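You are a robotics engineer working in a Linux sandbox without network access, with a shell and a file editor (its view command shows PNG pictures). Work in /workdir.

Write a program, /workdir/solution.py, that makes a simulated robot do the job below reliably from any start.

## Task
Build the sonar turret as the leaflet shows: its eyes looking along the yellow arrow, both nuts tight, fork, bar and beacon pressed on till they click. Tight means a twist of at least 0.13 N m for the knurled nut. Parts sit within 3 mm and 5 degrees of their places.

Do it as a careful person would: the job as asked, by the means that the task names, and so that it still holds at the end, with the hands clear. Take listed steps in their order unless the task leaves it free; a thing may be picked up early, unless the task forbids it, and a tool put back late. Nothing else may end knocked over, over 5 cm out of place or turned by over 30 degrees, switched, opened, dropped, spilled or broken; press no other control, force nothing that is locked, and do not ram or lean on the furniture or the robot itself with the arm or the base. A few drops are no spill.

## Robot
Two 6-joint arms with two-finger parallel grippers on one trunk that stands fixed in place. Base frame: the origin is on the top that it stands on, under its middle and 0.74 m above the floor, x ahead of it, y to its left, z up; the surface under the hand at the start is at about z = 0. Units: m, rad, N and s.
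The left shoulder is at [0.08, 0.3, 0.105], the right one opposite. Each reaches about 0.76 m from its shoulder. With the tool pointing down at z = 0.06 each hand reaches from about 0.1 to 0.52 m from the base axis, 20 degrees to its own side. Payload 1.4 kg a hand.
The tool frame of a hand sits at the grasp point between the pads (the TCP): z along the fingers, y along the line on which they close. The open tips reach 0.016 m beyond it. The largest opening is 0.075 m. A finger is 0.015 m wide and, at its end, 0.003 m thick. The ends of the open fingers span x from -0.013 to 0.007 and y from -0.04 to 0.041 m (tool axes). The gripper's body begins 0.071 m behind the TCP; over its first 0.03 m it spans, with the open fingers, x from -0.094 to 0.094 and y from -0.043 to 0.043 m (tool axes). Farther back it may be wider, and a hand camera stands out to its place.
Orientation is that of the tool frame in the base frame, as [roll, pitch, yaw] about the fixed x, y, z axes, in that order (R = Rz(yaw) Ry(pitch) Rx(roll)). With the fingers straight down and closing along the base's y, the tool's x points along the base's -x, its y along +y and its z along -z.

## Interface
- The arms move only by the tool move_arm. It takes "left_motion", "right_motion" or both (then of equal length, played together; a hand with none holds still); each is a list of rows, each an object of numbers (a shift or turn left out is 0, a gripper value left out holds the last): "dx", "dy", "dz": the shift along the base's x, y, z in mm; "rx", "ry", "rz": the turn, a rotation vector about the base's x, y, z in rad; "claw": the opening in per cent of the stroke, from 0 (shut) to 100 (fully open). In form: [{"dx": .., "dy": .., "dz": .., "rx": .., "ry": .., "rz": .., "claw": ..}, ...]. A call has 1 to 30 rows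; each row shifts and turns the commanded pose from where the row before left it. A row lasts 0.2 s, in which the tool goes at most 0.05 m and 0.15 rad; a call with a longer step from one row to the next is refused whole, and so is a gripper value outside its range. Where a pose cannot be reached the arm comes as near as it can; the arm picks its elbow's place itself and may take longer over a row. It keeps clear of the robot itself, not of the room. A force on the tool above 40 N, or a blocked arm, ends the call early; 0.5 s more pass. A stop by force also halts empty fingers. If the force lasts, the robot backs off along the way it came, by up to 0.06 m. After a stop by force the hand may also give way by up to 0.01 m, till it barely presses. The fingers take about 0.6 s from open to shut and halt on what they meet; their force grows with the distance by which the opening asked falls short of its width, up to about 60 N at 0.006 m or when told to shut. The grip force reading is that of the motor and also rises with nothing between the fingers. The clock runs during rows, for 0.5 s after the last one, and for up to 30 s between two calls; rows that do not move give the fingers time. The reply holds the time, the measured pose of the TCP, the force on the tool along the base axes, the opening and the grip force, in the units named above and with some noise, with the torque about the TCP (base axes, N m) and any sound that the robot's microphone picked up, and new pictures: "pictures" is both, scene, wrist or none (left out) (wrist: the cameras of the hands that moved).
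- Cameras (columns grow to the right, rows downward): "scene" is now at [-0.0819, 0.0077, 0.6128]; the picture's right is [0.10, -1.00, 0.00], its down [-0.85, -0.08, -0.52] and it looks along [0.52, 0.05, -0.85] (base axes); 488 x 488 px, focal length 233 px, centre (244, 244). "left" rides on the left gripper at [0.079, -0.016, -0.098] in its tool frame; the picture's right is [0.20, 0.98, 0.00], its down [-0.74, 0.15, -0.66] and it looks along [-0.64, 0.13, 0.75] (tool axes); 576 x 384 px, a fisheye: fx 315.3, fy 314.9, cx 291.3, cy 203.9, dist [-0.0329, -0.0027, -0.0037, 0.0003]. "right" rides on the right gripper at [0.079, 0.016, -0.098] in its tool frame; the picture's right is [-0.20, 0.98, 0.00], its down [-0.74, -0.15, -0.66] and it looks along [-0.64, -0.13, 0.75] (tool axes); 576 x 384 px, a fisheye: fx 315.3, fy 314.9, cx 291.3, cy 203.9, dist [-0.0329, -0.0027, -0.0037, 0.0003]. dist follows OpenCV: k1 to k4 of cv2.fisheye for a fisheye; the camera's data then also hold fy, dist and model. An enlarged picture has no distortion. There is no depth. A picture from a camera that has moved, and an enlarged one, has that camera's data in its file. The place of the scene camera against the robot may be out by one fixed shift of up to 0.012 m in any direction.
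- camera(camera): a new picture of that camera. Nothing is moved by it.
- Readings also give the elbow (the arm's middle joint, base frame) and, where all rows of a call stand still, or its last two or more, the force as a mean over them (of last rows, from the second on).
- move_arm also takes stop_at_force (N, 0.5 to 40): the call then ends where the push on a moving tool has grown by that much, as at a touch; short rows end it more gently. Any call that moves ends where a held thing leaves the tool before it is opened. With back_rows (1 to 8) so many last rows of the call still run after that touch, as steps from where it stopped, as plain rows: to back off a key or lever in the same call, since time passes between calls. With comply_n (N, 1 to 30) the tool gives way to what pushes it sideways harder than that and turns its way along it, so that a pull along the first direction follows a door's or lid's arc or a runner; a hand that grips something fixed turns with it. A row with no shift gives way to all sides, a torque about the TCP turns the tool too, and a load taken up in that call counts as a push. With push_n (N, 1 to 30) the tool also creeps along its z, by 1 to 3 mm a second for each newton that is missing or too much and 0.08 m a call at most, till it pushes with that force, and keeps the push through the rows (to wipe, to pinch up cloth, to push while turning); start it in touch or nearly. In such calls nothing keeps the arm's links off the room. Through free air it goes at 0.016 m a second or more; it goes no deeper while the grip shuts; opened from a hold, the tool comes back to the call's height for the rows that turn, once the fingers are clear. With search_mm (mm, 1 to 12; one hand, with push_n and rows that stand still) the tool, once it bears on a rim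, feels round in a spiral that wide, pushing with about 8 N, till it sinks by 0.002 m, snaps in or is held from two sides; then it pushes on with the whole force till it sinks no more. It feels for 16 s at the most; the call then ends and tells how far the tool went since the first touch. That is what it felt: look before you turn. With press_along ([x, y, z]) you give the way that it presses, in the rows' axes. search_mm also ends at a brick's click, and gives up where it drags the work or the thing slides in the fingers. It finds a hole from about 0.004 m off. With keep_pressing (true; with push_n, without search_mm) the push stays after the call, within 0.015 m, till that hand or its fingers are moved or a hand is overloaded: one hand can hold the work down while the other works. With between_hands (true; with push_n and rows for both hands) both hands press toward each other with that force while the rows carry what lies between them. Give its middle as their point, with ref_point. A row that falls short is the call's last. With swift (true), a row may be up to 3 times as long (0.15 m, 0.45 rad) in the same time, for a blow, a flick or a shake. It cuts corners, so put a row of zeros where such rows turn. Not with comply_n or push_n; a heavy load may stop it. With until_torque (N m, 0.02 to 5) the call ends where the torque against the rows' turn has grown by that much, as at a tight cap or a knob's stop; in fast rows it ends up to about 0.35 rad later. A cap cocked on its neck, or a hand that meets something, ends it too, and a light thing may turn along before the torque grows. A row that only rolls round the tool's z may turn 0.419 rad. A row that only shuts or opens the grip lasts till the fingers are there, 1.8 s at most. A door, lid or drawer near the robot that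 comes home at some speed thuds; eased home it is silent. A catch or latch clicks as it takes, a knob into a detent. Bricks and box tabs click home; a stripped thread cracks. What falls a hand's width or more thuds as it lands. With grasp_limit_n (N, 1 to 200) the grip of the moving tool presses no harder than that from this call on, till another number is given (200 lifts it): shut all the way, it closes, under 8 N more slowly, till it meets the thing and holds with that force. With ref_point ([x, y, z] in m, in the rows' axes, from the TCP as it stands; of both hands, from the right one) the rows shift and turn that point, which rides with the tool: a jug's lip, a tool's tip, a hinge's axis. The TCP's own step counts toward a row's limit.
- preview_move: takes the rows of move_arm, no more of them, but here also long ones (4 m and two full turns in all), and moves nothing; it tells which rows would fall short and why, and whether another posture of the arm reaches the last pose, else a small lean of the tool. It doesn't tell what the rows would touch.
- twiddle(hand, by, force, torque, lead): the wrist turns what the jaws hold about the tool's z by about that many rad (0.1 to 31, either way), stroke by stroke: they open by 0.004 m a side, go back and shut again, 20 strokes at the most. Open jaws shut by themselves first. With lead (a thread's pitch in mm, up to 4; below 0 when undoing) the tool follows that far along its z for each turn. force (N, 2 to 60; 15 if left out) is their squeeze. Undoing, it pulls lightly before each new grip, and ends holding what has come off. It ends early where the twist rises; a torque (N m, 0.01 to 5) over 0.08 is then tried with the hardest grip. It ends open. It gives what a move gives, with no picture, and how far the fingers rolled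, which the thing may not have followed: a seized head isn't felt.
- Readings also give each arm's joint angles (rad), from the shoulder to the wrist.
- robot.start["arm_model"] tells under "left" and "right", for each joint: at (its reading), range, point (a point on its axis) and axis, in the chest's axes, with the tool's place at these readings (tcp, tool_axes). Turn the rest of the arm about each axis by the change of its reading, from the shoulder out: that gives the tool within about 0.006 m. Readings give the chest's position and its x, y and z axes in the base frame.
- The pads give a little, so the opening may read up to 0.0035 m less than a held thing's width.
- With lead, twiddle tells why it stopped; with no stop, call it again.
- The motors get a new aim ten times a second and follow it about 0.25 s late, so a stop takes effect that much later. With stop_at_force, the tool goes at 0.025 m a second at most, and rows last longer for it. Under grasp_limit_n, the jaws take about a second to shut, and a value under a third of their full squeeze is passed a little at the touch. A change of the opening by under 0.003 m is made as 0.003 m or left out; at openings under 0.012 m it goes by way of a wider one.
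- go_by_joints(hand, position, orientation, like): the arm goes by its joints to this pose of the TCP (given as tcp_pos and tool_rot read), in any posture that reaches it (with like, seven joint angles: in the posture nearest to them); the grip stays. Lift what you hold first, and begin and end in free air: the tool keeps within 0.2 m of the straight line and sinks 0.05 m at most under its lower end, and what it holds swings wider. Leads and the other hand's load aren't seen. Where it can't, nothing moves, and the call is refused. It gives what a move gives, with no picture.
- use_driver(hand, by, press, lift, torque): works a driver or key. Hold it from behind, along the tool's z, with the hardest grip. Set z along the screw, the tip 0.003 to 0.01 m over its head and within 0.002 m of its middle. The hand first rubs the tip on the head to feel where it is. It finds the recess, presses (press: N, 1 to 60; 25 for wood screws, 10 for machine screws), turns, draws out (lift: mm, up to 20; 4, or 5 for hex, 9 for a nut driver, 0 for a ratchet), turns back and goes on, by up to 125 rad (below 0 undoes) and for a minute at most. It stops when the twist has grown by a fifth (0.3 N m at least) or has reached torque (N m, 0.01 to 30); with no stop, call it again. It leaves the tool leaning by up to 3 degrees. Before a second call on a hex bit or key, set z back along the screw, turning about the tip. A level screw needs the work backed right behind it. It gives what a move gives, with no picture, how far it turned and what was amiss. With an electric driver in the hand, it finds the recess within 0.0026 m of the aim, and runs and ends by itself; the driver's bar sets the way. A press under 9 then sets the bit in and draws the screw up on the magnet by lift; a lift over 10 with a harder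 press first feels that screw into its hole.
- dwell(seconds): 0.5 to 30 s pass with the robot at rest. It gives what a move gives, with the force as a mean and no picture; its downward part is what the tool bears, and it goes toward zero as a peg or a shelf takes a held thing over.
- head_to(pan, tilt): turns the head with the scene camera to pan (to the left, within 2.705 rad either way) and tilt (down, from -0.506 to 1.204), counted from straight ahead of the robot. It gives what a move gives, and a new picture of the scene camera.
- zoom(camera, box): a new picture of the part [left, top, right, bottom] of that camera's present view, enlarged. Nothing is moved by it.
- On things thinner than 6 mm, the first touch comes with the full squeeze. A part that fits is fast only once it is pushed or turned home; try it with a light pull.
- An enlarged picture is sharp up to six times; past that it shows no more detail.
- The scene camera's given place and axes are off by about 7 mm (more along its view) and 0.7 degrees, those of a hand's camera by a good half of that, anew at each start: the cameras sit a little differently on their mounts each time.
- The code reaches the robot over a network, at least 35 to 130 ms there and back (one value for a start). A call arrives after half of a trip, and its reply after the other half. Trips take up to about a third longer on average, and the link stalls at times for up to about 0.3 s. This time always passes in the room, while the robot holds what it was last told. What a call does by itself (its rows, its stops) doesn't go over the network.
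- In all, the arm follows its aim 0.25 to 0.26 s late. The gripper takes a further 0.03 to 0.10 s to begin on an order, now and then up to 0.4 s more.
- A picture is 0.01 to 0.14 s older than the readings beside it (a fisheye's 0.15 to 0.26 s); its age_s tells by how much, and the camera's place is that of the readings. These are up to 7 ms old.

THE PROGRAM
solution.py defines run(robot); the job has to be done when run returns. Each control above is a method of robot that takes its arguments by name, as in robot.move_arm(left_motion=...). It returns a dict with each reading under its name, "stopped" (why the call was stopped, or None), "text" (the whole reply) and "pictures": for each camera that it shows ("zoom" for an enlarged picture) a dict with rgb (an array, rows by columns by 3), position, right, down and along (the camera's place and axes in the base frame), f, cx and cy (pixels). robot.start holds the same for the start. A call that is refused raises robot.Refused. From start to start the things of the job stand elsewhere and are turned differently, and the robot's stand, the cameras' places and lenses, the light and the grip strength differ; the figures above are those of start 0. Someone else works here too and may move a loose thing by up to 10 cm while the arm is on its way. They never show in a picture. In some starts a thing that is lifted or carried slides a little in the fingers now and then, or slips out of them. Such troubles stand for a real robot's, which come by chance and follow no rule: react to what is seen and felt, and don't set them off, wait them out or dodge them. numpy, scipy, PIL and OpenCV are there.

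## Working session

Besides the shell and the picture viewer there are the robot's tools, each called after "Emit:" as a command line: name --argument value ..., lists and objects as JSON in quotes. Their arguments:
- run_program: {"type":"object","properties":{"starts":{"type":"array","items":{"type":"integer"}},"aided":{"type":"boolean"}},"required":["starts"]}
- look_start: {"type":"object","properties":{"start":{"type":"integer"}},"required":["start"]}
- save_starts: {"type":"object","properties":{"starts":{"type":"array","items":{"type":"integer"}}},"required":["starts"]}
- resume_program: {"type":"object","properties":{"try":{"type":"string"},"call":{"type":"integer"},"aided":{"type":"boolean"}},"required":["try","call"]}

Start 0 reads:
clock: 0.0
left_tcp_pos: [0.3977, 0.2967, 0.1242]
left_tool_rot: [-3.136, -0.021, 3.14]
left_contact_force: [0.2, -1.0, -0.1]
left_ft_torque: [-0.02, 0.0, 0.02]
left_grip_width: 0.0749
left_grip_force: 0.0
left_joint angles: [0.007, 0.452, 0.0, 1.274, 1.436, 1.566, 0.005]
left_elbow: [0.1949, 0.2991, 0.342]
right_tcp_pos: [0.308, -0.298, 0.1818]
right_tool_rot: [-3.14, 0.501, -3.126]
right_contact_force: [0.4, -0.7, -0.4]
right_ft_torque: [0.0, -0.03, 0.01]
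right_grip_width: 0.0749
right_grip_force: 0.1
right_joint angles: [0.009, -0.361, 0.0, 1.925, 1.079, 1.569, -0.007]
right_elbow: [-0.0131, -0.3009, 0.3519]
chest position: [-0.0, 0.0001, 0.105]
chest axes: [[1.0, 0.0, 0.0], [0.0, 1.0, 0.0], [0.0, 0.0, 1.0]]
head pan, tilt: [0.099, 1.025]
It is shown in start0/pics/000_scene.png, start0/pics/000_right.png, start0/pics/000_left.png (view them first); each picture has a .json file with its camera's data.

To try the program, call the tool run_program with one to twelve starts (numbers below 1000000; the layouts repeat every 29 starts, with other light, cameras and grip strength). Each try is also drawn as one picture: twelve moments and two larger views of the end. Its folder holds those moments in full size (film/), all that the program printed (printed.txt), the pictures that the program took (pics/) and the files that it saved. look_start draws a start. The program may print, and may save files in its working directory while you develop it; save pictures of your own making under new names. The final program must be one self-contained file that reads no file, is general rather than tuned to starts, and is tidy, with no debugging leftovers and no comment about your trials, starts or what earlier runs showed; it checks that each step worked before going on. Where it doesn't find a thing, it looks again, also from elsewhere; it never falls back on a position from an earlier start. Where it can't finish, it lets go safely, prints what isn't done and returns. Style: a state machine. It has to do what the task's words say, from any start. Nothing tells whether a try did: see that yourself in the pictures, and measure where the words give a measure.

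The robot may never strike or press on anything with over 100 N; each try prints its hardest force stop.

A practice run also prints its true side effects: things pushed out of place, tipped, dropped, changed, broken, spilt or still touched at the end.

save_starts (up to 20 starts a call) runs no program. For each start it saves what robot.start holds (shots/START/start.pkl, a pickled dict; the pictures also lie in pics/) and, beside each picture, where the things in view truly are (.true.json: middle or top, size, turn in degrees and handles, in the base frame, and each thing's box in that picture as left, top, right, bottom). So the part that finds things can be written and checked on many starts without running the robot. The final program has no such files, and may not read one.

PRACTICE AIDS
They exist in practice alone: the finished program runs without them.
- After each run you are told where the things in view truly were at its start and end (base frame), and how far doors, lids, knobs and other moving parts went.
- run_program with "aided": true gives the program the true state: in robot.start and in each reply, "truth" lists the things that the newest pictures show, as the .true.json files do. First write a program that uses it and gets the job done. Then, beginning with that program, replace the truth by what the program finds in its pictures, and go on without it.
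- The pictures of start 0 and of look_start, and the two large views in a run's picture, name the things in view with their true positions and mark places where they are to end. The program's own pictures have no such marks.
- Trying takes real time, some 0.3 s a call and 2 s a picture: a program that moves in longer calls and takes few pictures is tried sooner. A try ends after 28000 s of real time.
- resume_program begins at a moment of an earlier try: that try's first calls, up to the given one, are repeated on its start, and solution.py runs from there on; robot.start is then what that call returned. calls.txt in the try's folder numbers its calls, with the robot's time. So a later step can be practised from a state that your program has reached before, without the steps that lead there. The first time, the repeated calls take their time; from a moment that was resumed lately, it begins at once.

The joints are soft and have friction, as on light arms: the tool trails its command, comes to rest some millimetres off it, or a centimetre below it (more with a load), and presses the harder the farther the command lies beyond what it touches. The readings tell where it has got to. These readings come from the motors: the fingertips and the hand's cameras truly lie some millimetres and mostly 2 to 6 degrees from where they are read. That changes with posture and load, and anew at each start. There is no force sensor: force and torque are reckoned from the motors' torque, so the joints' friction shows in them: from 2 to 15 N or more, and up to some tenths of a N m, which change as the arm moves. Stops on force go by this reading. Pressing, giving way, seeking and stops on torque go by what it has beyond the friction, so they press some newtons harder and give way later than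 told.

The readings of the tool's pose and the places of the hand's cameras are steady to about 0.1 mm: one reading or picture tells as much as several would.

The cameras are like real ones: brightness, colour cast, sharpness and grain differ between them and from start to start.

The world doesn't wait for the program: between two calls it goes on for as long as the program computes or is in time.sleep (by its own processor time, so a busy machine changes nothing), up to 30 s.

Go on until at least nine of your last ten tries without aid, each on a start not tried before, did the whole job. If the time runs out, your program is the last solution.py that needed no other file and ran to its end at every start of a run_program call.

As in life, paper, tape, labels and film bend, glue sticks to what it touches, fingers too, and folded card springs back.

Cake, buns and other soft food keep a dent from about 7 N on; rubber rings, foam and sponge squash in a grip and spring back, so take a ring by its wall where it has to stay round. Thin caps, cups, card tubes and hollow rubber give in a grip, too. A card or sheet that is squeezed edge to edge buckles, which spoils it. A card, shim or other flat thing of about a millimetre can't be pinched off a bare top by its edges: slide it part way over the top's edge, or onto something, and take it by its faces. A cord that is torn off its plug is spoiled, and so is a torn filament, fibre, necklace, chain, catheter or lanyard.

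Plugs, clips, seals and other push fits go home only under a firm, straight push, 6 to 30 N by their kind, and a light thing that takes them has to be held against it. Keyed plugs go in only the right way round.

```bash
cd /workdir; ls -laR . | head -50; cat start0/pics/*.json; nproc; free -g; python3 -c "import cv2, scipy, numpy; print(cv2.__version__, scipy.__version__, numpy.__version__)"
```

```text
.:
total 16
drwxr-xr-x  4 agent agent 4096 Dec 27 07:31 .
drwxr-xr-x 22 root  root  4096 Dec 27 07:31 ..
drwxr-xr-x  2 agent agent 4096 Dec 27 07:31 pics
drwxr-xr-x  3 agent agent 4096 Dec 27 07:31 start0

./pics:
total 8
drwxr-xr-x 2 agent agent 4096 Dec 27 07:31 .
drwxr-xr-x 4 agent agent 4096 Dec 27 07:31 ..

./start0:
total 12
drwxr-xr-x 3 agent agent 4096 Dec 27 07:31 .
drwxr-xr-x 4 agent agent 4096 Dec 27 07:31 ..
drwxr-xr-x 2 agent agent 4096 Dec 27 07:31 pics

./start0/pics:
total 948
drwxr-xr-x 2 agent agent   4096 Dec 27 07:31 .
drwxr-xr-x 3 agent agent   4096 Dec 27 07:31 ..
-rw-r--r-- 1 agent agent    275 Jan  1  1970 000_left.json
-rw-r--r-- 1 agent agent 269637 Jan  1  1970 000_left.png
-rw-r--r-- 1 agent agent    276 Jan  1  1970 000_right.json
-rw-r--r-- 1 agent agent 255787 Jan  1  1970 000_right.png
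-rw-r--r-- 1 agent agent    199 Jan  1  1970 000_scene.json
-rw-r--r-- 1 agent agent 421045 Jan  1  1970 000_scene.png
{"position": [0.3221, 0.2815, 0.2234], "right": [-0.202, 0.9794, -0.0025], "down": [0.7527, 0.1569, 0.6394], "along": [0.6266, 0.1272, -0.769], "f": 315.3, "cx": 291.3, "cy": 203.9, "fy": 314.9, "dist": [-0.0329, -0.0027, -0.0037, 0.0003], "model": "fisheye", "age_s": 0.195}{"position": [0.1923, -0.2829, 0.2301], "right": [0.1628, 0.9821, 0.0941], "down": [0.335, -0.1447, 0.931], "along": [0.9281, -0.1201, -0.3525], "f": 315.3, "cx": 291.3, "cy": 203.9, "fy": 314.9, "dist": [-0.0329, -0.0027, -0.0037, 0.0003], "model": "fisheye", "age_s": 0.225}{"position": [-0.0819, 0.0077, 0.6128], "right": [0.0986, -0.9951, 0.0], "down": [-0.8507, -0.0842, -0.5189], "along": [0.5164, 0.0511, -0.8548], "f": 233.1, "cx": 244.0, "cy": 244.0, "age_s": 0.037}2
               total        used        free      shared  buff/cache   available
Mem:               3           0           3           0           0           3
Swap:              0           0           0
4.12.0 1.16.1 2.3.5
```

View /workdir/start0/pics/000_scene.png

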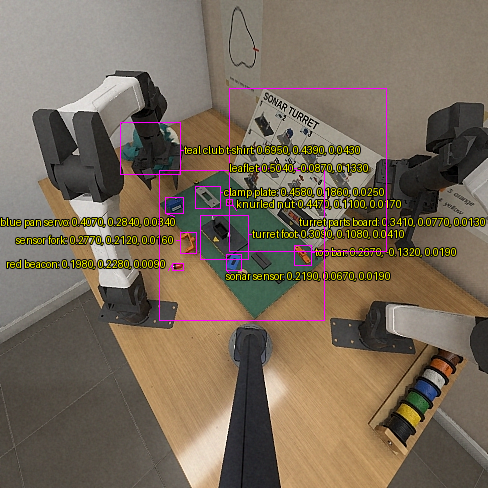

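View /workdir/start0/pics/000_right.png

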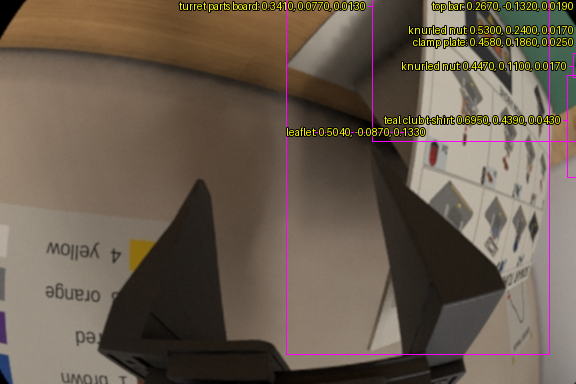

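View /workdir/start0/pics/000_left.png

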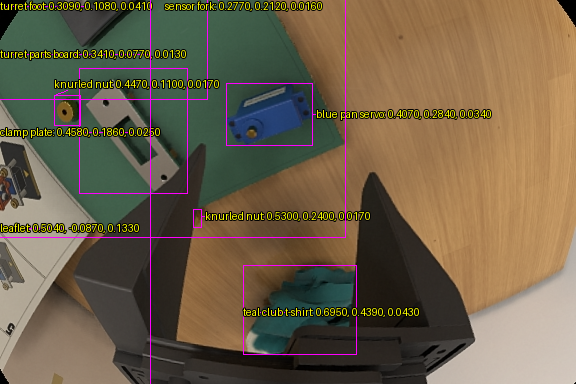

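Emit:
save_starts --starts '[0,1,2,3,4,5,6,7,8,9,10,11,12,13,14,15,16,17,18,19]'

```text
shots/0: start.pkl, pics/000_scene.true.json, pics/000_right.true.json, pics/000_left.true.json
shots/1: start.pkl, pics/000_scene.true.json, pics/000_right.true.json, pics/000_left.true.json
shots/2: start.pkl, pics/000_scene.true.json, pics/000_right.true.json, pics/000_left.true.json
shots/3: start.pkl, pics/000_scene.true.json, pics/000_right.true.json, pics/000_left.true.json
shots/4: start.pkl, pics/000_scene.true.json, pics/000_right.true.json, pics/000_left.true.json
shots/5: start.pkl, pics/000_scene.true.json, pics/000_right.true.json, pics/000_left.true.json
shots/6: start.pkl, pics/000_scene.true.json, pics/000_right.true.json, pics/000_left.true.json
shots/7: start.pkl, pics/000_scene.true.json, pics/000_right.true.json, pics/000_left.true.json
shots/8: start.pkl, pics/000_scene.true.json, pics/000_right.true.json, pics/000_left.true.json
shots/9: start.pkl, pics/000_scene.true.json, pics/000_right.true.json, pics/000_left.true.json
shots/10: start.pkl, pics/000_scene.true.json, pics/000_right.true.json, pics/000_left.true.json
shots/11: start.pkl, pics/000_scene.true.json, pics/000_right.true.json, pics/000_left.true.json
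shots/12: start.pkl, pics/000_scene.true.json, pics/000_right.true.json, pics/000_left.true.json
shots/13: start.pkl, pics/000_scene.true.json, pics/000_right.true.json, pics/000_left.true.json
shots/14: start.pkl, pics/000_scene.true.json, pics/000_right.true.json, pics/000_left.true.json
shots/15: start.pkl, pics/000_scene.true.json, pics/000_right.true.json, pics/000_left.true.json
shots/16: start.pkl, pics/000_scene.true.json, pics/000_right.true.json, pics/000_left.true.json
shots/17: start.pkl, pics/000_scene.true.json, pics/000_right.true.json, pics/000_left.true.json
shots/18: start.pkl, pics/000_scene.true.json, pics/000_right.true.json, pics/000_left.true.json
shots/19: start.pkl, pics/000_scene.true.json, pics/000_right.true.json, pics/000_left.true.json
```

Emit:
look_start --start 1

```text
clock: 0.0
left_tcp_pos: [0.3984, 0.2968, 0.1129]
left_tool_rot: [-3.138, -0.017, 3.141]
left_contact_force: [-0.1, -0.5, 0.0]
left_ft_torque: [-0.01, -0.03, 0.01]
left_grip_width: 0.075
left_grip_force: 0.0
left_joint angles: [0.007, 0.449, 0.0, 1.325, 1.386, 1.567, 0.005]
left_elbow: [0.195, 0.2991, 0.343]
right_tcp_pos: [0.3087, -0.2973, 0.1819]
right_tool_rot: [3.136, 0.501, 3.134]
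right_contact_force: [0.1, 0.4, 0.5]
right_ft_torque: [0.01, -0.03, 0.01]
right_grip_width: 0.075
right_grip_force: 0.2
right_joint angles: [0.009, -0.36, 0.0, 1.923, 1.075, 1.574, 0.014]
right_elbow: [-0.0131, -0.301, 0.352]
chest position: [-0.0001, -0.0, 0.105]
chest axes: [[1.0, 0.0, 0.0], [0.0, 1.0, 0.0], [0.0, 0.0, 1.0]]
head pan, tilt: [0.15, 0.834]
pictures: runs/002_start1/pics/000_scene.png, runs/002_start1/pics/000_right.png, runs/002_start1/pics/000_left.png
```

```bash
cd /workdir; ls -R shots/0; cat shots/0/pics/000_scene.true.json; echo; python3 -c "
import pickle
d=pickle.load(open('shots/0/start.pkl','rb'))
for k,v in d.items():
    if k=='pictures':
        for c,p in v.items():
            print(c,{a:(b if a!='rgb' else b.shape) for a,b in p.items()})
    else: print(k,':',v)
"
```

```text
shots/0:
pics
start.pkl

shots/0/pics:
000_left.json
000_left.png
000_left.true.json
000_right.json
000_right.png
000_right.true.json
000_scene.json
000_scene.png
000_scene.true.json
{"time_s": 0.0, "things": [{"name": "turret foot", "centre": [0.309, 0.108, 0.041], "size": [0.14, 0.084, 0.059], "yaw": -135.0, "tilt": 0, "foot_top_z": [0.011, 0.07], "box": [200, 215, 248, 259]}, {"name": "blue pan servo", "centre": [0.407, 0.284, 0.034], "size": [0.054, 0.02, 0.046], "yaw": -52.0, "tilt": 0, "foot_top_z": [0.011, 0.057], "box": [165, 197, 183, 213]}, {"name": "clamp plate", "centre": [0.458, 0.186, 0.025], "size": [0.102, 0.036, 0.004], "yaw": -135.0, "tilt": 0, "foot_top_z": [0.023, 0.027], "box": [195, 186, 220, 208]}, {"name": "sonar sensor", "centre": [0.219, 0.067, 0.019], "size": [0.046, 0.016, 0.027], "yaw": 166.0, "tilt": 87, "foot_top_z": [0.011, 0.028], "box": [226, 254, 241, 270]}, {"name": "knurled nut", "centre": [0.53, 0.24, 0.017], "size": [0.02, 0.02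, 0.012], "yaw": 31.0, "tilt": 0, "foot_top_z": [0.011, 0.023]}, {"name": "knurled nut", "centre": [0.447, 0.11, 0.017], "size": [0.02, 0.02, 0.012], "yaw": 5.0, "tilt": 0, "foot_top_z": [0.011, 0.023], "box": [226, 199, 232, 205]}, {"name": "sensor fork", "centre": [0.277, 0.212, 0.016], "size": [0.058, 0.016, 0.048], "yaw": -152.0, "tilt": 115, "foot_top_z": [-0.004, 0.036], "box": [180, 232, 196, 253]}, {"name": "top bar", "centre": [0.267, -0.132, 0.019], "size": [0.062, 0.016, 0.016], "yaw": -144.0, "tilt": 0, "foot_top_z": [0.011, 0.027], "box": [294, 245, 311, 265]}, {"name": "red beacon", "centre": [0.198, 0.228, 0.009], "size": [0.018, 0.018, 0.032], "yaw": -177.0, "tilt": 93, "foot_top_z": [-0.003, 0.02], "box": [172, 263, 183, 270]}, {"name": "turret parts board", "centre": [0.341, 0.077, 0.013], "size": [0.5, 0.27, 0.025], "yaw": -135.0, "tilt": 0, "foot_top_z": [0.0, 0.025], "box": [159, 170, 324, 320]}, {"name": "leaflet", "centre": [0.504, -0.087, 0.133], "size": [0.42, 0.193, 0.265], "yaw": -135.0, "tilt": 0, "foot_top_z": [0.0, 0.265], "box": [229, 88, 386, 251]}, {"name": "teal club t-shirt", "centre": [0.695, 0.439, 0.043], "corners": [[0.572, 0.385, 0.005], [0.681, 0.329, 0.054], [0.824, 0.469, 0.004], [0.663, 0.58, 0.002]], "top_z": 0.129, "own_corners": [[0.779, 0.532, 0.009], [0.692, 0.413, 0.002], [0.69, 0.582, 0.003], [0.797, 0.453, 0.001]], "lies_open": 0.13, "neck": [0.583, 0.367, 0.011], "box": [120, 122, 180, 174]}]}
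stopped : None
text : clock: 0.0
left_tcp_pos: [0.3977, 0.2967, 0.1242]
left_tool_rot: [-3.136, -0.021, 3.14]
left_contact_force: [0.2, -1.0, -0.1]
left_ft_torque: [-0.02, 0.0, 0.02]
left_grip_width: 0.0749
left_grip_force: 0.0
left_joint angles: [0.007, 0.452, 0.0, 1.274, 1.436, 1.566, 0.005]
left_elbow: [0.1949, 0.2991, 0.342]
right_tcp_pos: [0.308, -0.298, 0.1818]
right_tool_rot: [-3.14, 0.501, -3.126]
right_contact_force: [0.4, -0.7, -0.4]
right_ft_torque: [0.0, -0.03, 0.01]
right_grip_width: 0.0749
right_grip_force: 0.1
right_joint angles: [0.009, -0.361, 0.0, 1.925, 1.079, 1.569, -0.007]
right_elbow: [-0.0131, -0.3009, 0.3519]
chest position: [-0.0, 0.0001, 0.105]
chest axes: [[1.0, 0.0, 0.0], [0.0, 1.0, 0.0], [0.0, 0.0, 1.0]]
head pan, tilt: [0.099, 1.025]
clock : 0.0
left_tcp_pos : [0.3977, 0.2967, 0.1242]
left_tool_rot : [-3.136, -0.021, 3.14]
left_contact_force : [0.2, -1.0, -0.1]
left_ft_torque : [-0.02, 0.0, 0.02]
left_grip_width : 0.0749
left_grip_force : 0.0
left_joint angles : [0.007, 0.452, 0.0, 1.274, 1.436, 1.566, 0.005]
left_elbow : [0.1949, 0.2991, 0.342]
right_tcp_pos : [0.308, -0.298, 0.1818]
right_tool_rot : [-3.14, 0.501, -3.126]
right_contact_force : [0.4, -0.7, -0.4]
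right_ft_torque : [0.0, -0.03, 0.01]
right_grip_width : 0.0749
right_grip_force : 0.1
right_joint angles : [0.009, -0.361, 0.0, 1.925, 1.079, 1.569, -0.007]
right_elbow : [-0.0131, -0.3009, 0.3519]
chest position : [-0.0, 0.0001, 0.105]
chest axes : [[1.0, 0.0, 0.0], [0.0, 1.0, 0.0], [0.0, 0.0, 1.0]]
head pan, tilt : [0.099, 1.025]
scene {'position': array([-0.0819,  0.0077,  0.6128]), 'right': array([ 0.0986, -0.9951,  0.    ]), 'down': array([-0.8507, -0.0842, -0.5189]), 'along': array([ 0.5164,  0.0511, -0.8548]), 'f': 233.1, 'cx': 244.0, 'cy': 244.0, 'age_s': 0.037, 'rgb': (488, 488, 3)}
right {'position': array([ 0.1923, -0.2829,  0.2301]), 'right': array([0.1628, 0.9821, 0.0941]), 'down': array([ 0.335 , -0.1447,  0.931 ]), 'along': array([ 0.9281, -0.1201, -0.3525]), 'f': 315.3, 'cx': 291.3, 'cy': 203.9, 'fy': 314.9, 'dist': array([-0.0329, -0.0027, -0.0037,  0.0003]), 'model': 'fisheye', 'age_s': 0.225, 'rgb': (384, 576, 3)}
left {'position': array([0.3221, 0.2815, 0.2234]), 'right': array([-0.202 ,  0.9794, -0.0025]), 'down': array([0.7527, 0.1569, 0.6394]), 'along': array([ 0.6266,  0.1272, -0.769 ]), 'f': 315.3, 'cx': 291.3, 'cy': 203.9, 'fy': 314.9, 'dist': array([-0.0329, -0.0027, -0.0037,  0.0003]), 'model': 'fisheye', 'age_s': 0.195, 'rgb': (384, 576, 3)}
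arm_model : {'left': {'at': [0.00628, 0.45274, 0.0, 1.27461, 1.43571, 1.56521, 0.00454], 'range': [[-2.58309, 3.01942], [-1.53589, 2.05949], [0.0, 0.0], [0.03491, 3.05433], [-1.53589, 1.53589], [0.03491, 3.10669], [-2.05949, 2.05949]], 'point': [[0.06, 0.3, -0.0409], [0.08, 0.2998, 0.0], [0.08, 0.2998, 0.0], [0.1955, 0.2991, 0.2374], [0.4468, 0.2975, 0.2585], [0.4847, 0.2973, 0.1837], [0.4445, 0.2974, 0.1493]], 'axis': [[0.0, 0.0, -1.0], [0.0063, 1.0, 0.0], [0.0, 0.0, 0.0], [0.0063, 1.0, 0.0], [0.0063, 1.0, 0.0], [0.9998, -0.0063, -0.0214], [0.0215, 0.0054, 0.9998]], 'slides': [False, False, False, False, False, False, False], 'tcp': [0.3977, 0.2968, 0.0192], 'tool_axes': [[-0.9998, 0.0018, 0.0215], [0.0017, 1.0, -0.0055], [-0.0215, -0.0054, -0.9998]]}, 'right': {'at': [0.00908, -0.36163, 0.0, 1.9244, 1.07792, 1.56975, -0.00611], 'range': [[-2.58309, 3.01942], [-1.53589, 2.05949], [0.0, 0.0], [0.03491, 3.05433], [-1.53589, 1.53589], [0.03491, 3.10669], [-2.05949, 2.05949]], 'point': [[0.06, -0.3, -0.0409], [0.08, -0.2998, 0.0], [0.08, -0.2998, 0.0], [-0.0134, -0.3006, 0.247], [0.2311, -0.2984, 0.3089], [0.3013, -0.2978, 0.263], [0.2836, -0.2979, 0.2131]], 'axis': [[0.0, 0.0, 1.0], [-0.0091, 1.0, 0.0], [0.0, 0.0, 0.0], [-0.0091, 1.0, 0.0], [-0.0091, 1.0, 0.0], [-0.8771, -0.008, -0.4802], [0.4802, 0.0054, -0.8772]], 'slides': [False, False, False, False, False, False, False], 'tcp': [0.3079, -0.2979, 0.077], 'tool_axes': [[-0.877, -0.0141, -0.4802], [-0.0149, 0.9999, -0.0021], [0.4802, 0.0054, -0.8772]]}}
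```

View /workdir/runs/002_start1/pics/000_scene.png

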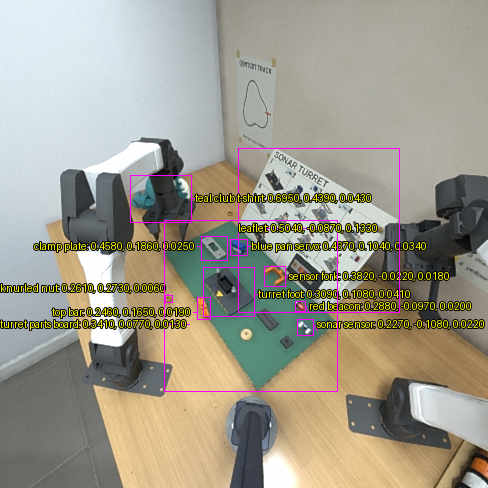

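Emit:
save_starts --starts '[20,21,22,23,24,25,26,27,28]'

```text
shots/20: start.pkl, pics/000_scene.true.json, pics/000_right.true.json, pics/000_left.true.json
shots/21: start.pkl, pics/000_scene.true.json, pics/000_right.true.json, pics/000_left.true.json
shots/22: start.pkl, pics/000_scene.true.json, pics/000_right.true.json, pics/000_left.true.json
shots/23: start.pkl, pics/000_scene.true.json, pics/000_right.true.json, pics/000_left.true.json
shots/24: start.pkl, pics/000_scene.true.json, pics/000_right.true.json, pics/000_left.true.json
shots/25: start.pkl, pics/000_scene.true.json, pics/000_right.true.json, pics/000_left.true.json
shots/26: start.pkl, pics/000_scene.true.json, pics/000_right.true.json, pics/000_left.true.json
shots/27: start.pkl, pics/000_scene.true.json, pics/000_right.true.json, pics/000_left.true.json
shots/28: start.pkl, pics/000_scene.true.json, pics/000_right.true.json, pics/000_left.true.json
```

```bash
cd /workdir; cat > tab.py <<'E'
import json,glob,pickle
import numpy as np
for s in range(29):
    th={}
    for c in ['scene','left','right']:
        for t in json.load(open(f'shots/{s}/pics/000_{c}.true.json'))['things']:
            key=(t['name'],tuple(t['centre']))
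            th[key]=t
    d=pickle.load(open(f'shots/{s}/start.pkl','rb'))
    print('---',s,d['head pan, tilt'],d['left_tcp_pos'],d['right_tcp_pos'],d['pictures']['scene']['position'],d['pictures']['scene']['f'],d['pictures']['left']['f'])
    for k in sorted(th):
        t=th[k]
        print('   %-20s'%t['name'],t['centre'],t.get('yaw'),t.get('tilt'),t.get('foot_top_z'),[x for x in t if x not in('name','centre','yaw','tilt','foot_top_z','size','box')] if 'shirt' not in t['name'] else '')
E
python3 tab.py | head -230
```

```text
--- 0 [0.099, 1.025] [0.3977, 0.2967, 0.1242] [0.308, -0.298, 0.1818] [-0.0819  0.0077  0.6128] 233.1 315.3
   blue pan servo       [0.407, 0.284, 0.034] -52.0 0 [0.011, 0.057] []
   clamp plate          [0.458, 0.186, 0.025] -135.0 0 [0.023, 0.027] []
   knurled nut          [0.447, 0.11, 0.017] 5.0 0 [0.011, 0.023] []
   knurled nut          [0.53, 0.24, 0.017] 31.0 0 [0.011, 0.023] []
   leaflet              [0.504, -0.087, 0.133] -135.0 0 [0.0, 0.265] []
   red beacon           [0.198, 0.228, 0.009] -177.0 93 [-0.003, 0.02] []
   sensor fork          [0.277, 0.212, 0.016] -152.0 115 [-0.004, 0.036] []
   sonar sensor         [0.219, 0.067, 0.019] 166.0 87 [0.011, 0.028] []
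   teal club t-shirt    [0.695, 0.439, 0.043] None None None 
   top bar              [0.267, -0.132, 0.019] -144.0 0 [0.011, 0.027] []
   turret foot          [0.309, 0.108, 0.041] -135.0 0 [0.011, 0.07] []
   turret parts board   [0.341, 0.077, 0.013] -135.0 0 [0.0, 0.025] []
--- 1 [0.15, 0.834] [0.3984, 0.2968, 0.1129] [0.3087, -0.2973, 0.1819] [-0.0685  0.0138  0.6292] 251.1 315.3
   blue pan servo       [0.467, 0.104, 0.034] -116.0 0 [0.011, 0.057] []
   clamp plate          [0.458, 0.186, 0.025] -135.0 0 [0.023, 0.027] []
   knurled nut          [0.261, 0.273, 0.006] 81.0 0 [0.0, 0.012] []
   leaflet              [0.504, -0.087, 0.133] -135.0 0 [0.0, 0.265] []
   red beacon           [0.288, -0.097, 0.02] -56.0 93 [0.008, 0.031] []
   sensor fork          [0.382, -0.022, 0.018] -139.0 94 [0.009, 0.028] []
   sonar sensor         [0.227, -0.108, 0.022] -130.0 23 [0.006, 0.038] []
   teal club t-shirt    [0.695, 0.439, 0.043] None None None 
   top bar              [0.246, 0.165, 0.019] -148.0 0 [0.011, 0.027] []
   turret foot          [0.309, 0.108, 0.041] -135.0 0 [0.011, 0.07] []
   turret parts board   [0.341, 0.077, 0.013] -135.0 0 [0.0, 0.025] []
--- 2 [0.014, 1.107] [0.3962, 0.2973, 0.1131] [0.3975, -0.2968, 0.1201] [-0.0883  0.001   0.6067] 202.1 315.3
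   blue pan servo       [0.354, 0.27, 0.01] 36.0 90 [0.0, 0.02] []
   clamp plate          [0.364, 0.13, 0.025] -93.0 0 [0.023, 0.027] []
   knurled nut          [0.412, 0.031, 0.017] -153.0 0 [0.011, 0.023] []
   knurled nut          [0.445, -0.188, 0.017] -5.0 0 [0.011, 0.023] []
   leaflet              [0.583, -0.04, 0.133] -93.0 0 [0.0, 0.265] []
   red beacon           [0.127, -0.085, 0.009] 63.0 93 [-0.003, 0.02] []
   sensor fork          [0.264, -0.219, 0.018] 13.0 94 [0.009, 0.028] []
   sonar sensor         [0.418, -0.27, 0.022] 3.0 23 [0.006, 0.038] []
   teal club t-shirt    [0.331, 0.452, 0.043] None None None 
   top bar              [0.228, -0.158, 0.019] 102.0 0 [0.011, 0.027] []
   turret foot          [0.185, 0.07, 0.036] 2.0 5 [0.0, 0.071] []
   turret parts board   [0.351, -0.029, 0.013] -93.0 0 [0.0, 0.025] []
--- 3 [0.33, 0.963] [0.3983, 0.2969, 0.1192] [0.3973, -0.2973, 0.1214] [-0.081   0.027   0.6179] 209.2 315.3
   blue pan servo       [0.145, 0.125, 0.01] -90.0 90 [0.0, 0.02] []
   clamp plate          [0.307, 0.404, 0.025] -86.0 0 [0.023, 0.027] []
   knurled nut          [0.311, 0.52, 0.006] 109.0 180 [0.0, 0.012] []
   knurled nut          [0.349, 0.154, 0.017] 117.0 0 [0.011, 0.023] []
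   leaflet              [0.544, 0.261, 0.133] -86.0 0 [0.0, 0.265] []
   red beacon           [0.285, 0.02, 0.02] 149.0 93 [0.008, 0.031] []
   sensor fork          [0.345, 0.075, 0.023] 154.0 90 [0.011, 0.035] []
   sonar sensor         [0.168, 0.315, 0.017] -20.0 78 [-0.004, 0.037] []
   top bar              [0.367, 0.328, 0.019] 117.0 0 [0.011, 0.027] []
   turret foot          [0.269, 0.24, 0.041] -86.0 0 [0.011, 0.07] []
   turret parts board   [0.313, 0.244, 0.013] -86.0 0 [0.0, 0.025] []
--- 4 [-0.031, 1.007] [0.3979, 0.2973, 0.1208] [0.3075, -0.2973, 0.182] [-0.08   -0.0025  0.6143] 187.0 315.3
   blue pan servo       [0.281, -0.011, 0.034] 44.0 0 [0.011, 0.057] []
   clamp plate          [0.456, 0.177, 0.025] -135.0 0 [0.023, 0.027] []
   knurled nut          [0.461, 0.252, 0.017] 111.0 0 [0.011, 0.023] []
   leaflet              [0.501, -0.096, 0.133] -135.0 0 [0.0, 0.265] []
   red beacon           [0.181, -0.168, 0.009] 46.0 93 [-0.005, 0.022] []
   sensor fork          [0.109, -0.039, 0.018] -27.0 94 [0.009, 0.028] []
   sonar sensor         [0.294, 0.245, 0.008] -74.0 90 [0.0, 0.016] []
   teal club t-shirt    [0.695, 0.439, 0.043] None None None 
   top bar              [0.305, -0.115, 0.019] 45.0 0 [0.011, 0.027] []
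   turret foot          [0.249, 0.181, 0.037] -50.0 6 [0.0, 0.074] []
   turret parts board   [0.338, 0.068, 0.013] -135.0 0 [0.0, 0.025] []
--- 5 [0.152, 0.944] [0.3987, 0.297, 0.1416] [0.3077, -0.2972, 0.1819] [-0.0761  0.0128  0.6194] 195.3 315.3
   blue pan servo       [0.335, -0.013, 0.034] 20.0 0 [0.011, 0.057] []
   clamp plate          [0.457, 0.186, 0.025] -135.0 0 [0.023, 0.027] []
   knurled nut          [0.286, 0.249, 0.006] -167.0 0 [0.0, 0.012] []
   knurled nut          [0.32, 0.115, 0.017] -42.0 0 [0.011, 0.023] []
   leaflet              [0.504, -0.087, 0.133] -135.0 0 [0.0, 0.265] []
   red beacon           [0.432, 0.093, 0.02] -74.0 93 [0.008, 0.031] []
   sensor fork          [0.165, -0.091, 0.02] -45.0 110 [0.004, 0.035] []
   sonar sensor         [0.098, 0.049, 0.008] 44.0 90 [0.0, 0.016] []
   teal club t-shirt    [0.695, 0.439, 0.043] None None None 
   top bar              [0.355, 0.195, 0.019] -138.0 0 [0.011, 0.027] []
   turret foot          [0.225, 0.171, 0.036] -62.0 5 [-0.001, 0.073] []
   turret parts board   [0.341, 0.077, 0.013] -135.0 0 [0.0, 0.025] []
--- 6 [0.182, 1.004] [0.398, 0.2971, 0.1081] [0.3078, -0.2975, 0.1817] [-0.0811  0.0146  0.6145] 232.0 315.3
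   blue pan servo       [0.565, 0.24, 0.023] 148.0 0 [0.0, 0.046] []
   clamp plate          [0.457, 0.186, 0.025] -135.0 0 [0.023, 0.027] []
   knurled nut          [0.415, 0.301, 0.017] 6.0 0 [0.011, 0.023] []
   knurled nut          [0.585, 0.169, 0.017] -61.0 0 [0.011, 0.023] []
   leaflet              [0.504, -0.087, 0.133] -135.0 0 [0.0, 0.265] []
   red beacon           [0.177, -0.124, 0.015] 51.0 146 [-0.004, 0.034] []
   sensor fork          [0.27, 0.247, 0.007] 8.0 94 [-0.002, 0.017] []
   sonar sensor         [0.539, 0.149, 0.022] 138.0 23 [0.006, 0.038] []
   teal club t-shirt    [0.695, 0.439, 0.043] None None None 
   top bar              [0.365, 0.18, 0.019] -106.0 0 [0.011, 0.027] []
   turret foot          [0.185, 0.135, 0.036] 49.0 10 [-0.001, 0.072] []
   turret parts board   [0.341, 0.077, 0.013] -135.0 0 [0.0, 0.025] []
--- 7 [0.866, 1.101] [0.3971, 0.2972, 0.1262] [0.3987, -0.2973, 0.1279] [-0.1132  0.055   0.607 ] 190.9 315.3
   blue pan servo       [0.257, 0.528, 0.01] 34.0 90 [0.0, 0.02] []
   clamp plate          [0.292, 0.405, 0.025] -90.0 0 [0.023, 0.027] []
   knurled nut          [0.337, 0.202, 0.017] 20.0 0 [0.011, 0.023] []
   leaflet              [0.518, 0.245, 0.133] -90.0 0 [0.0, 0.265] []
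   red beacon           [0.111, 0.054, 0.009] 21.0 94 [-0.005, 0.023] []
   sensor fork          [0.125, 0.196, 0.01] 74.0 83 [-0.001, 0.021] []
   sonar sensor         [0.129, 0.264, 0.008] -12.0 90 [0.0, 0.016] []
   top bar              [0.393, 0.406, 0.019] -91.0 0 [0.011, 0.027] []
   turret foot          [0.327, 0.287, 0.041] 10.0 0 [0.011, 0.07] []
   turret parts board   [0.287, 0.245, 0.013] -90.0 0 [0.0, 0.025] []
--- 8 [0.335, 1.087] [0.3981, 0.2963, 0.1078] [0.3021, -0.2423, 0.1814] [-0.0906  0.0241  0.6081] 241.4 315.3
   blue pan servo       [0.311, 0.03, 0.034] 21.0 0 [0.011, 0.057] []
   clamp plate          [0.463, 0.236, 0.025] -135.0 0 [0.023, 0.027] []
   knurled nut          [0.21, 0.176, 0.017] -29.0 0 [0.011, 0.023] []
   knurled nut          [0.471, 0.14, 0.017] -106.0 0 [0.011, 0.023] []
   leaflet              [0.51, -0.037, 0.133] -135.0 0 [0.0, 0.265] []
   red beacon           [0.119, -0.08, 0.009] -99.0 93 [-0.003, 0.02] []
   sensor fork          [0.285, -0.054, 0.018] -17.0 94 [0.009, 0.028] []
   sonar sensor         [0.314, 0.309, 0.008] -87.0 90 [0.0, 0.016] []
   teal club t-shirt    [0.66, 0.474, 0.043] None None None 
   top bar              [0.098, 0.157, 0.008] 59.0 0 [0.0, 0.016] []
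   turret foot          [0.319, 0.194, 0.041] 148.0 0 [0.011, 0.07] []
   turret parts board   [0.346, 0.126, 0.013] -135.0 0 [0.0, 0.025] []
--- 9 [0.208, 1.025] [0.3985, 0.2971, 0.1177] [0.3081, -0.3004, 0.1818] [-0.0831  0.0162  0.6128] 198.0 315.3
   blue pan servo       [0.535, 0.282, 0.028] 75.0 19 [-0.002, 0.059] []
   clamp plate          [0.458, 0.199, 0.025] -133.0 0 [0.023, 0.027] []
   knurled nut          [0.36, 0.291, 0.017] -160.0 0 [0.011, 0.023] []
   knurled nut          [0.475, 0.094, 0.017] -14.0 0 [0.011, 0.023] []
   leaflet              [0.514, -0.072, 0.133] -133.0 0 [0.0, 0.265] []
   red beacon           [0.132, 0.003, 0.02] -151.0 93 [0.008, 0.031] []
   sensor fork          [0.236, 0.076, 0.018] -99.0 94 [0.009, 0.028] []
   sonar sensor         [0.212, -0.102, 0.022] 58.0 23 [0.006, 0.038] []
   teal club t-shirt    [0.695, 0.439, 0.043] None None None 
   top bar              [0.249, -0.125, 0.019] 38.0 0 [0.011, 0.027] []
   turret foot          [0.287, 0.188, 0.039] -10.0 3 [0.005, 0.073] []
   turret parts board   [0.345, 0.086, 0.013] -133.0 0 [0.0, 0.025] []
--- 10 [0.307, 0.956] [0.3975, 0.2971, 0.1238] [0.3083, -0.2978, 0.1814] [-0.08    0.0253  0.6183] 193.7 315.3
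   blue pan servo       [0.221, 0.134, 0.034] -92.0 0 [0.011, 0.057] []
   clamp plate          [0.458, 0.186, 0.025] -135.0 0 [0.023, 0.027] []
   knurled nut          [0.443, 0.037, 0.017] -35.0 0 [0.011, 0.023] []
   knurled nut          [0.56, 0.245, 0.006] 25.0 0 [0.0, 0.012] []
   leaflet              [0.504, -0.087, 0.133] -135.0 0 [0.0, 0.265] []
   red beacon           [0.362, -0.04, 0.02] -153.0 94 [0.01, 0.03] []
   sensor fork          [0.148, 0.052, 0.021] 16.0 85 [0.009, 0.032] []
   sonar sensor         [0.288, 0.244, 0.008] 35.0 90 [0.0, 0.016] []
   teal club t-shirt    [0.695, 0.439, 0.043] None None None 
   top bar              [0.241, -0.117, 0.019] 18.0 0 [0.011, 0.027] []
   turret foot          [0.309, 0.108, 0.041] -135.0 0 [0.011, 0.07] []
   turret parts board   [0.341, 0.077, 0.013] -135.0 0 [0.0, 0.025] []
--- 11 [0.173, 0.901] [0.3969, 0.2974, 0.1279] [0.3077, -0.2977, 0.181] [-0.0733  0.015   0.6231] 213.0 315.3
   blue pan servo       [0.392, 0.281, 0.034] 160.0 0 [0.011, 0.057] []
   clamp plate          [0.457, 0.186, 0.025] -135.0 0 [0.023, 0.027] []
   knurled nut          [0.351, 0.216, 0.017] -136.0 0 [0.011, 0.023] []
   knurled nut          [0.617, 0.176, 0.006] 85.0 0 [0.0, 0.012] []
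   leaflet              [0.504, -0.087, 0.133] -135.0 0 [0.0, 0.265] []
   red beacon           [0.284, 0.223, 0.014] 143.0 139 [-0.005, 0.033] []
   sensor fork          [0.136, -0.007, 0.018] 159.0 94 [0.009, 0.028] []
   sonar sensor         [0.157, -0.124, 0.008] 105.0 90 [0.0, 0.016] []
   teal club t-shirt    [0.695, 0.439, 0.043] None None None 
   top bar              [0.303, -0.029, 0.019] 55.0 0 [0.011, 0.027] []
   turret foot          [0.274, 0.124, 0.041] 125.0 0 [0.011, 0.07] []
   turret parts board   [0.341, 0.077, 0.013] -135.0 0 [0.0, 0.025] []
--- 12 [-0.038, 1.049] [0.3972, 0.2975, 0.1296] [0.3106, -0.2974, 0.1812] [-0.0835 -0.003   0.6109] 246.0 315.3
   blue pan servo       [0.471, 0.063, 0.034] -138.0 0 [0.011, 0.057] []
   clamp plate          [0.476, 0.177, 0.025] -137.0 0 [0.023, 0.027] []
   knurled nut          [0.349, 0.234, 0.017] 107.0 0 [0.011, 0.023] []
   knurled nut          [0.46, 0.276, 0.017] 22.0 0 [0.011, 0.023] []
   leaflet              [0.511, -0.098, 0.133] -137.0 0 [0.0, 0.265] []
   red beacon           [0.14, -0.048, 0.02] 160.0 93 [0.008, 0.031] []
   sensor fork          [0.348, -0.038, 0.018] 88.0 94 [0.009, 0.028] []
   sonar sensor         [0.076, 0.13, 0.008] -92.0 90 [0.0, 0.016] []
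   teal club t-shirt    [0.695, 0.439, 0.043] None None None 
   top bar              [0.242, -0.128, 0.019] 169.0 0 [0.011, 0.027] []
   turret foot          [0.305, 0.149, 0.039] 136.0 2 [0.007, 0.071] []
   turret parts board   [0.355, 0.072, 0.013] -137.0 0 [0.0, 0.025] []
--- 13 [0.284, 1.096] [0.3975, 0.2965, 0.1237] [0.3084, -0.298, 0.1821] [-0.0903  0.0204  0.6074] 248.0 315.3
   blue pan servo       [0.313, -0.017, 0.034] -21.0 0 [0.011, 0.057] []
   clamp plate          [0.45, 0.171, 0.025] -135.0 0 [0.023, 0.027] []
   knurled nut          [0.417, 0.224, 0.017] 19.0 0 [0.011, 0.023] []
   knurled nut          [0.443, 0.272, 0.017] 109.0 0 [0.011, 0.023] []
   leaflet              [0.499, -0.101, 0.133] -135.0 0 [0.0, 0.265] []
   red beacon           [0.306, -0.115, 0.02] -84.0 93 [0.008, 0.031] []
   sensor fork          [0.135, -0.04, 0.018] 92.0 94 [0.009, 0.028] []
   sonar sensor         [0.25, -0.074, 0.022] -25.0 23 [0.006, 0.038] []
   teal club t-shirt    [0.695, 0.439, 0.043] None None None 
   top bar              [0.191, -0.136, 0.019] -131.0 0 [0.011, 0.027] []
   turret foot          [0.33, 0.274, 0.036] 49.0 10 [-0.001, 0.072] []
   turret parts board   [0.334, 0.061, 0.013] -135.0 0 [0.0, 0.025] []
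--- 14 [0.394, 1.011] [0.3978, 0.2974, 0.1402] [0.3086, -0.2997, 0.1817] [-0.0864  0.0307  0.614 ] 242.5 315.3
   blue pan servo       [0.159, -0.026, 0.034] 53.0 0 [0.011, 0.057] []
   clamp plate          [0.454, 0.186, 0.025] -134.0 0 [0.023, 0.027] []
   knurled nut          [0.326, 0.013, 0.017] -83.0 0 [0.011, 0.023] []
   leaflet              [0.507, -0.086, 0.133] -134.0 0 [0.0, 0.265] []
   red beacon           [0.23, -0.076, 0.02] 156.0 93 [0.008, 0.031] []
   sensor fork          [0.121, 0.044, 0.017] -64.0 105 [-0.003, 0.037] []
   sonar sensor         [0.148, 0.104, 0.011] 106.0 23 [-0.005, 0.027] []
   teal club t-shirt    [0.695, 0.439, 0.043] None None None 
   top bar              [0.43, 0.075, 0.019] -111.0 0 [0.011, 0.027] []
   turret foot          [0.231, 0.192, 0.036] 71.0 6 [-0.001, 0.072] []
   turret parts board   [0.34, 0.075, 0.013] -134.0 0 [0.0, 0.025] []
--- 15 [0.276, 1.117] [0.3969, 0.2972, 0.1294] [0.3064, -0.2968, 0.1791] [-0.0919  0.0194  0.606 ] 204.3 315.3
   blue pan servo       [0.203, 0.181, 0.01] -116.0 90 [0.0, 0.02] []
   clamp plate          [0.458, 0.186, 0.025] -135.0 0 [0.023, 0.027] []
   knurled nut          [0.297, 0.201, 0.017] 17.0 0 [0.011, 0.023] []
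   knurled nut          [0.52, 0.172, 0.017] 116.0 0 [0.011, 0.023] []
   leaflet              [0.504, -0.087, 0.133] -135.0 0 [0.0, 0.265] []
   red beacon           [0.319, -0.047, 0.02] -113.0 93 [0.008, 0.031] []
   sensor fork          [0.344, 0.301, 0.014] 145.0 94 [-0.002, 0.03] []
   sonar sensor         [0.142, 0.019, 0.022] 0.0 23 [0.006, 0.038] []
   teal club t-shirt    [0.695, 0.439, 0.043] None None None 
   top bar              [0.137, 0.122, 0.008] -8.0 0 [0.0, 0.016] []
   turret foot          [0.309, 0.108, 0.041] -135.0 0 [0.011, 0.07] []
   turret parts board   [0.341, 0.077, 0.013] -135.0 0 [0.0, 0.025] []
--- 16 [0.077, 0.862] [0.3983, 0.2974, 0.1415] [0.309, -0.297, 0.1811] [-0.0696  0.007   0.6266] 212.7 315.3
   blue pan servo       [0.625, 0.211, 0.023] 180.0 0 [0.0, 0.046] []
   clamp plate          [0.481, 0.195, 0.025] -135.0 0 [0.023, 0.027] []
   knurled nut          [0.267, 0.268, 0.006] 40.0 0 [0.0, 0.012] []
   knurled nut          [0.408, 0.27, 0.017] -5.0 0 [0.011, 0.023] []
   leaflet              [0.527, -0.078, 0.133] -135.0 0 [0.0, 0.265] []
   red beacon           [0.145, -0.104, 0.009] -146.0 93 [-0.005, 0.022] []
   sensor fork          [0.219, -0.095, 0.023] 122.0 90 [0.011, 0.034] []
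   sonar sensor         [0.346, -0.01, 0.022] 40.0 23 [0.006, 0.038] []
   teal club t-shirt    [0.695, 0.439, 0.043] None None None 
   top bar              [0.444, 0.219, 0.019] 43.0 0 [0.011, 0.027] []
   turret foot          [0.306, 0.134, 0.041] -167.0 0 [0.011, 0.07] []
   turret parts board   [0.364, 0.086, 0.013] -135.0 0 [0.0, 0.025] []
--- 17 [-0.01, 0.997] [0.3955, 0.297, 0.1373] [0.3078, -0.2976, 0.1818] [-0.0792 -0.0008  0.615 ] 188.7 315.3
   blue pan servo       [0.159, 0.131, 0.023] 139.0 0 [0.0, 0.046] []
   clamp plate          [0.459, 0.166, 0.025] -136.0 0 [0.023, 0.027] []
   knurled nut          [0.358, -0.022, 0.017] -79.0 0 [0.011, 0.023] []
   knurled nut          [0.372, 0.168, 0.017] -45.0 0 [0.011, 0.023] []
   leaflet              [0.502, -0.108, 0.133] -136.0 0 [0.0, 0.265] []
   red beacon           [0.146, 0.104, 0.009] -24.0 93 [-0.003, 0.02] []
   sensor fork          [0.262, 0.243, 0.007] 109.0 94 [-0.002, 0.017] []
   sonar sensor         [0.136, -0.118, 0.011] 111.0 23 [-0.005, 0.027] []
   teal club t-shirt    [0.695, 0.439, 0.043] None None None 
   top bar              [0.313, -0.059, 0.019] -159.0 0 [0.011, 0.027] []
   turret foot          [0.286, 0.062, 0.041] -124.0 0 [0.011, 0.07] []
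   turret parts board   [0.34, 0.058, 0.013] -136.0 0 [0.0, 0.025] []
--- 18 [0.335, 1.082] [0.3972, 0.297, 0.1137] [0.3981, -0.2969, 0.1209] [-0.0904  0.0243  0.6084] 221.2 315.3
   blue pan servo       [0.356, 0.122, 0.034] -157.0 0 [0.011, 0.057] []Exception ignored on flushing sys.stdout:
BrokenPipeError: [Errno 32] Broken pipe
```

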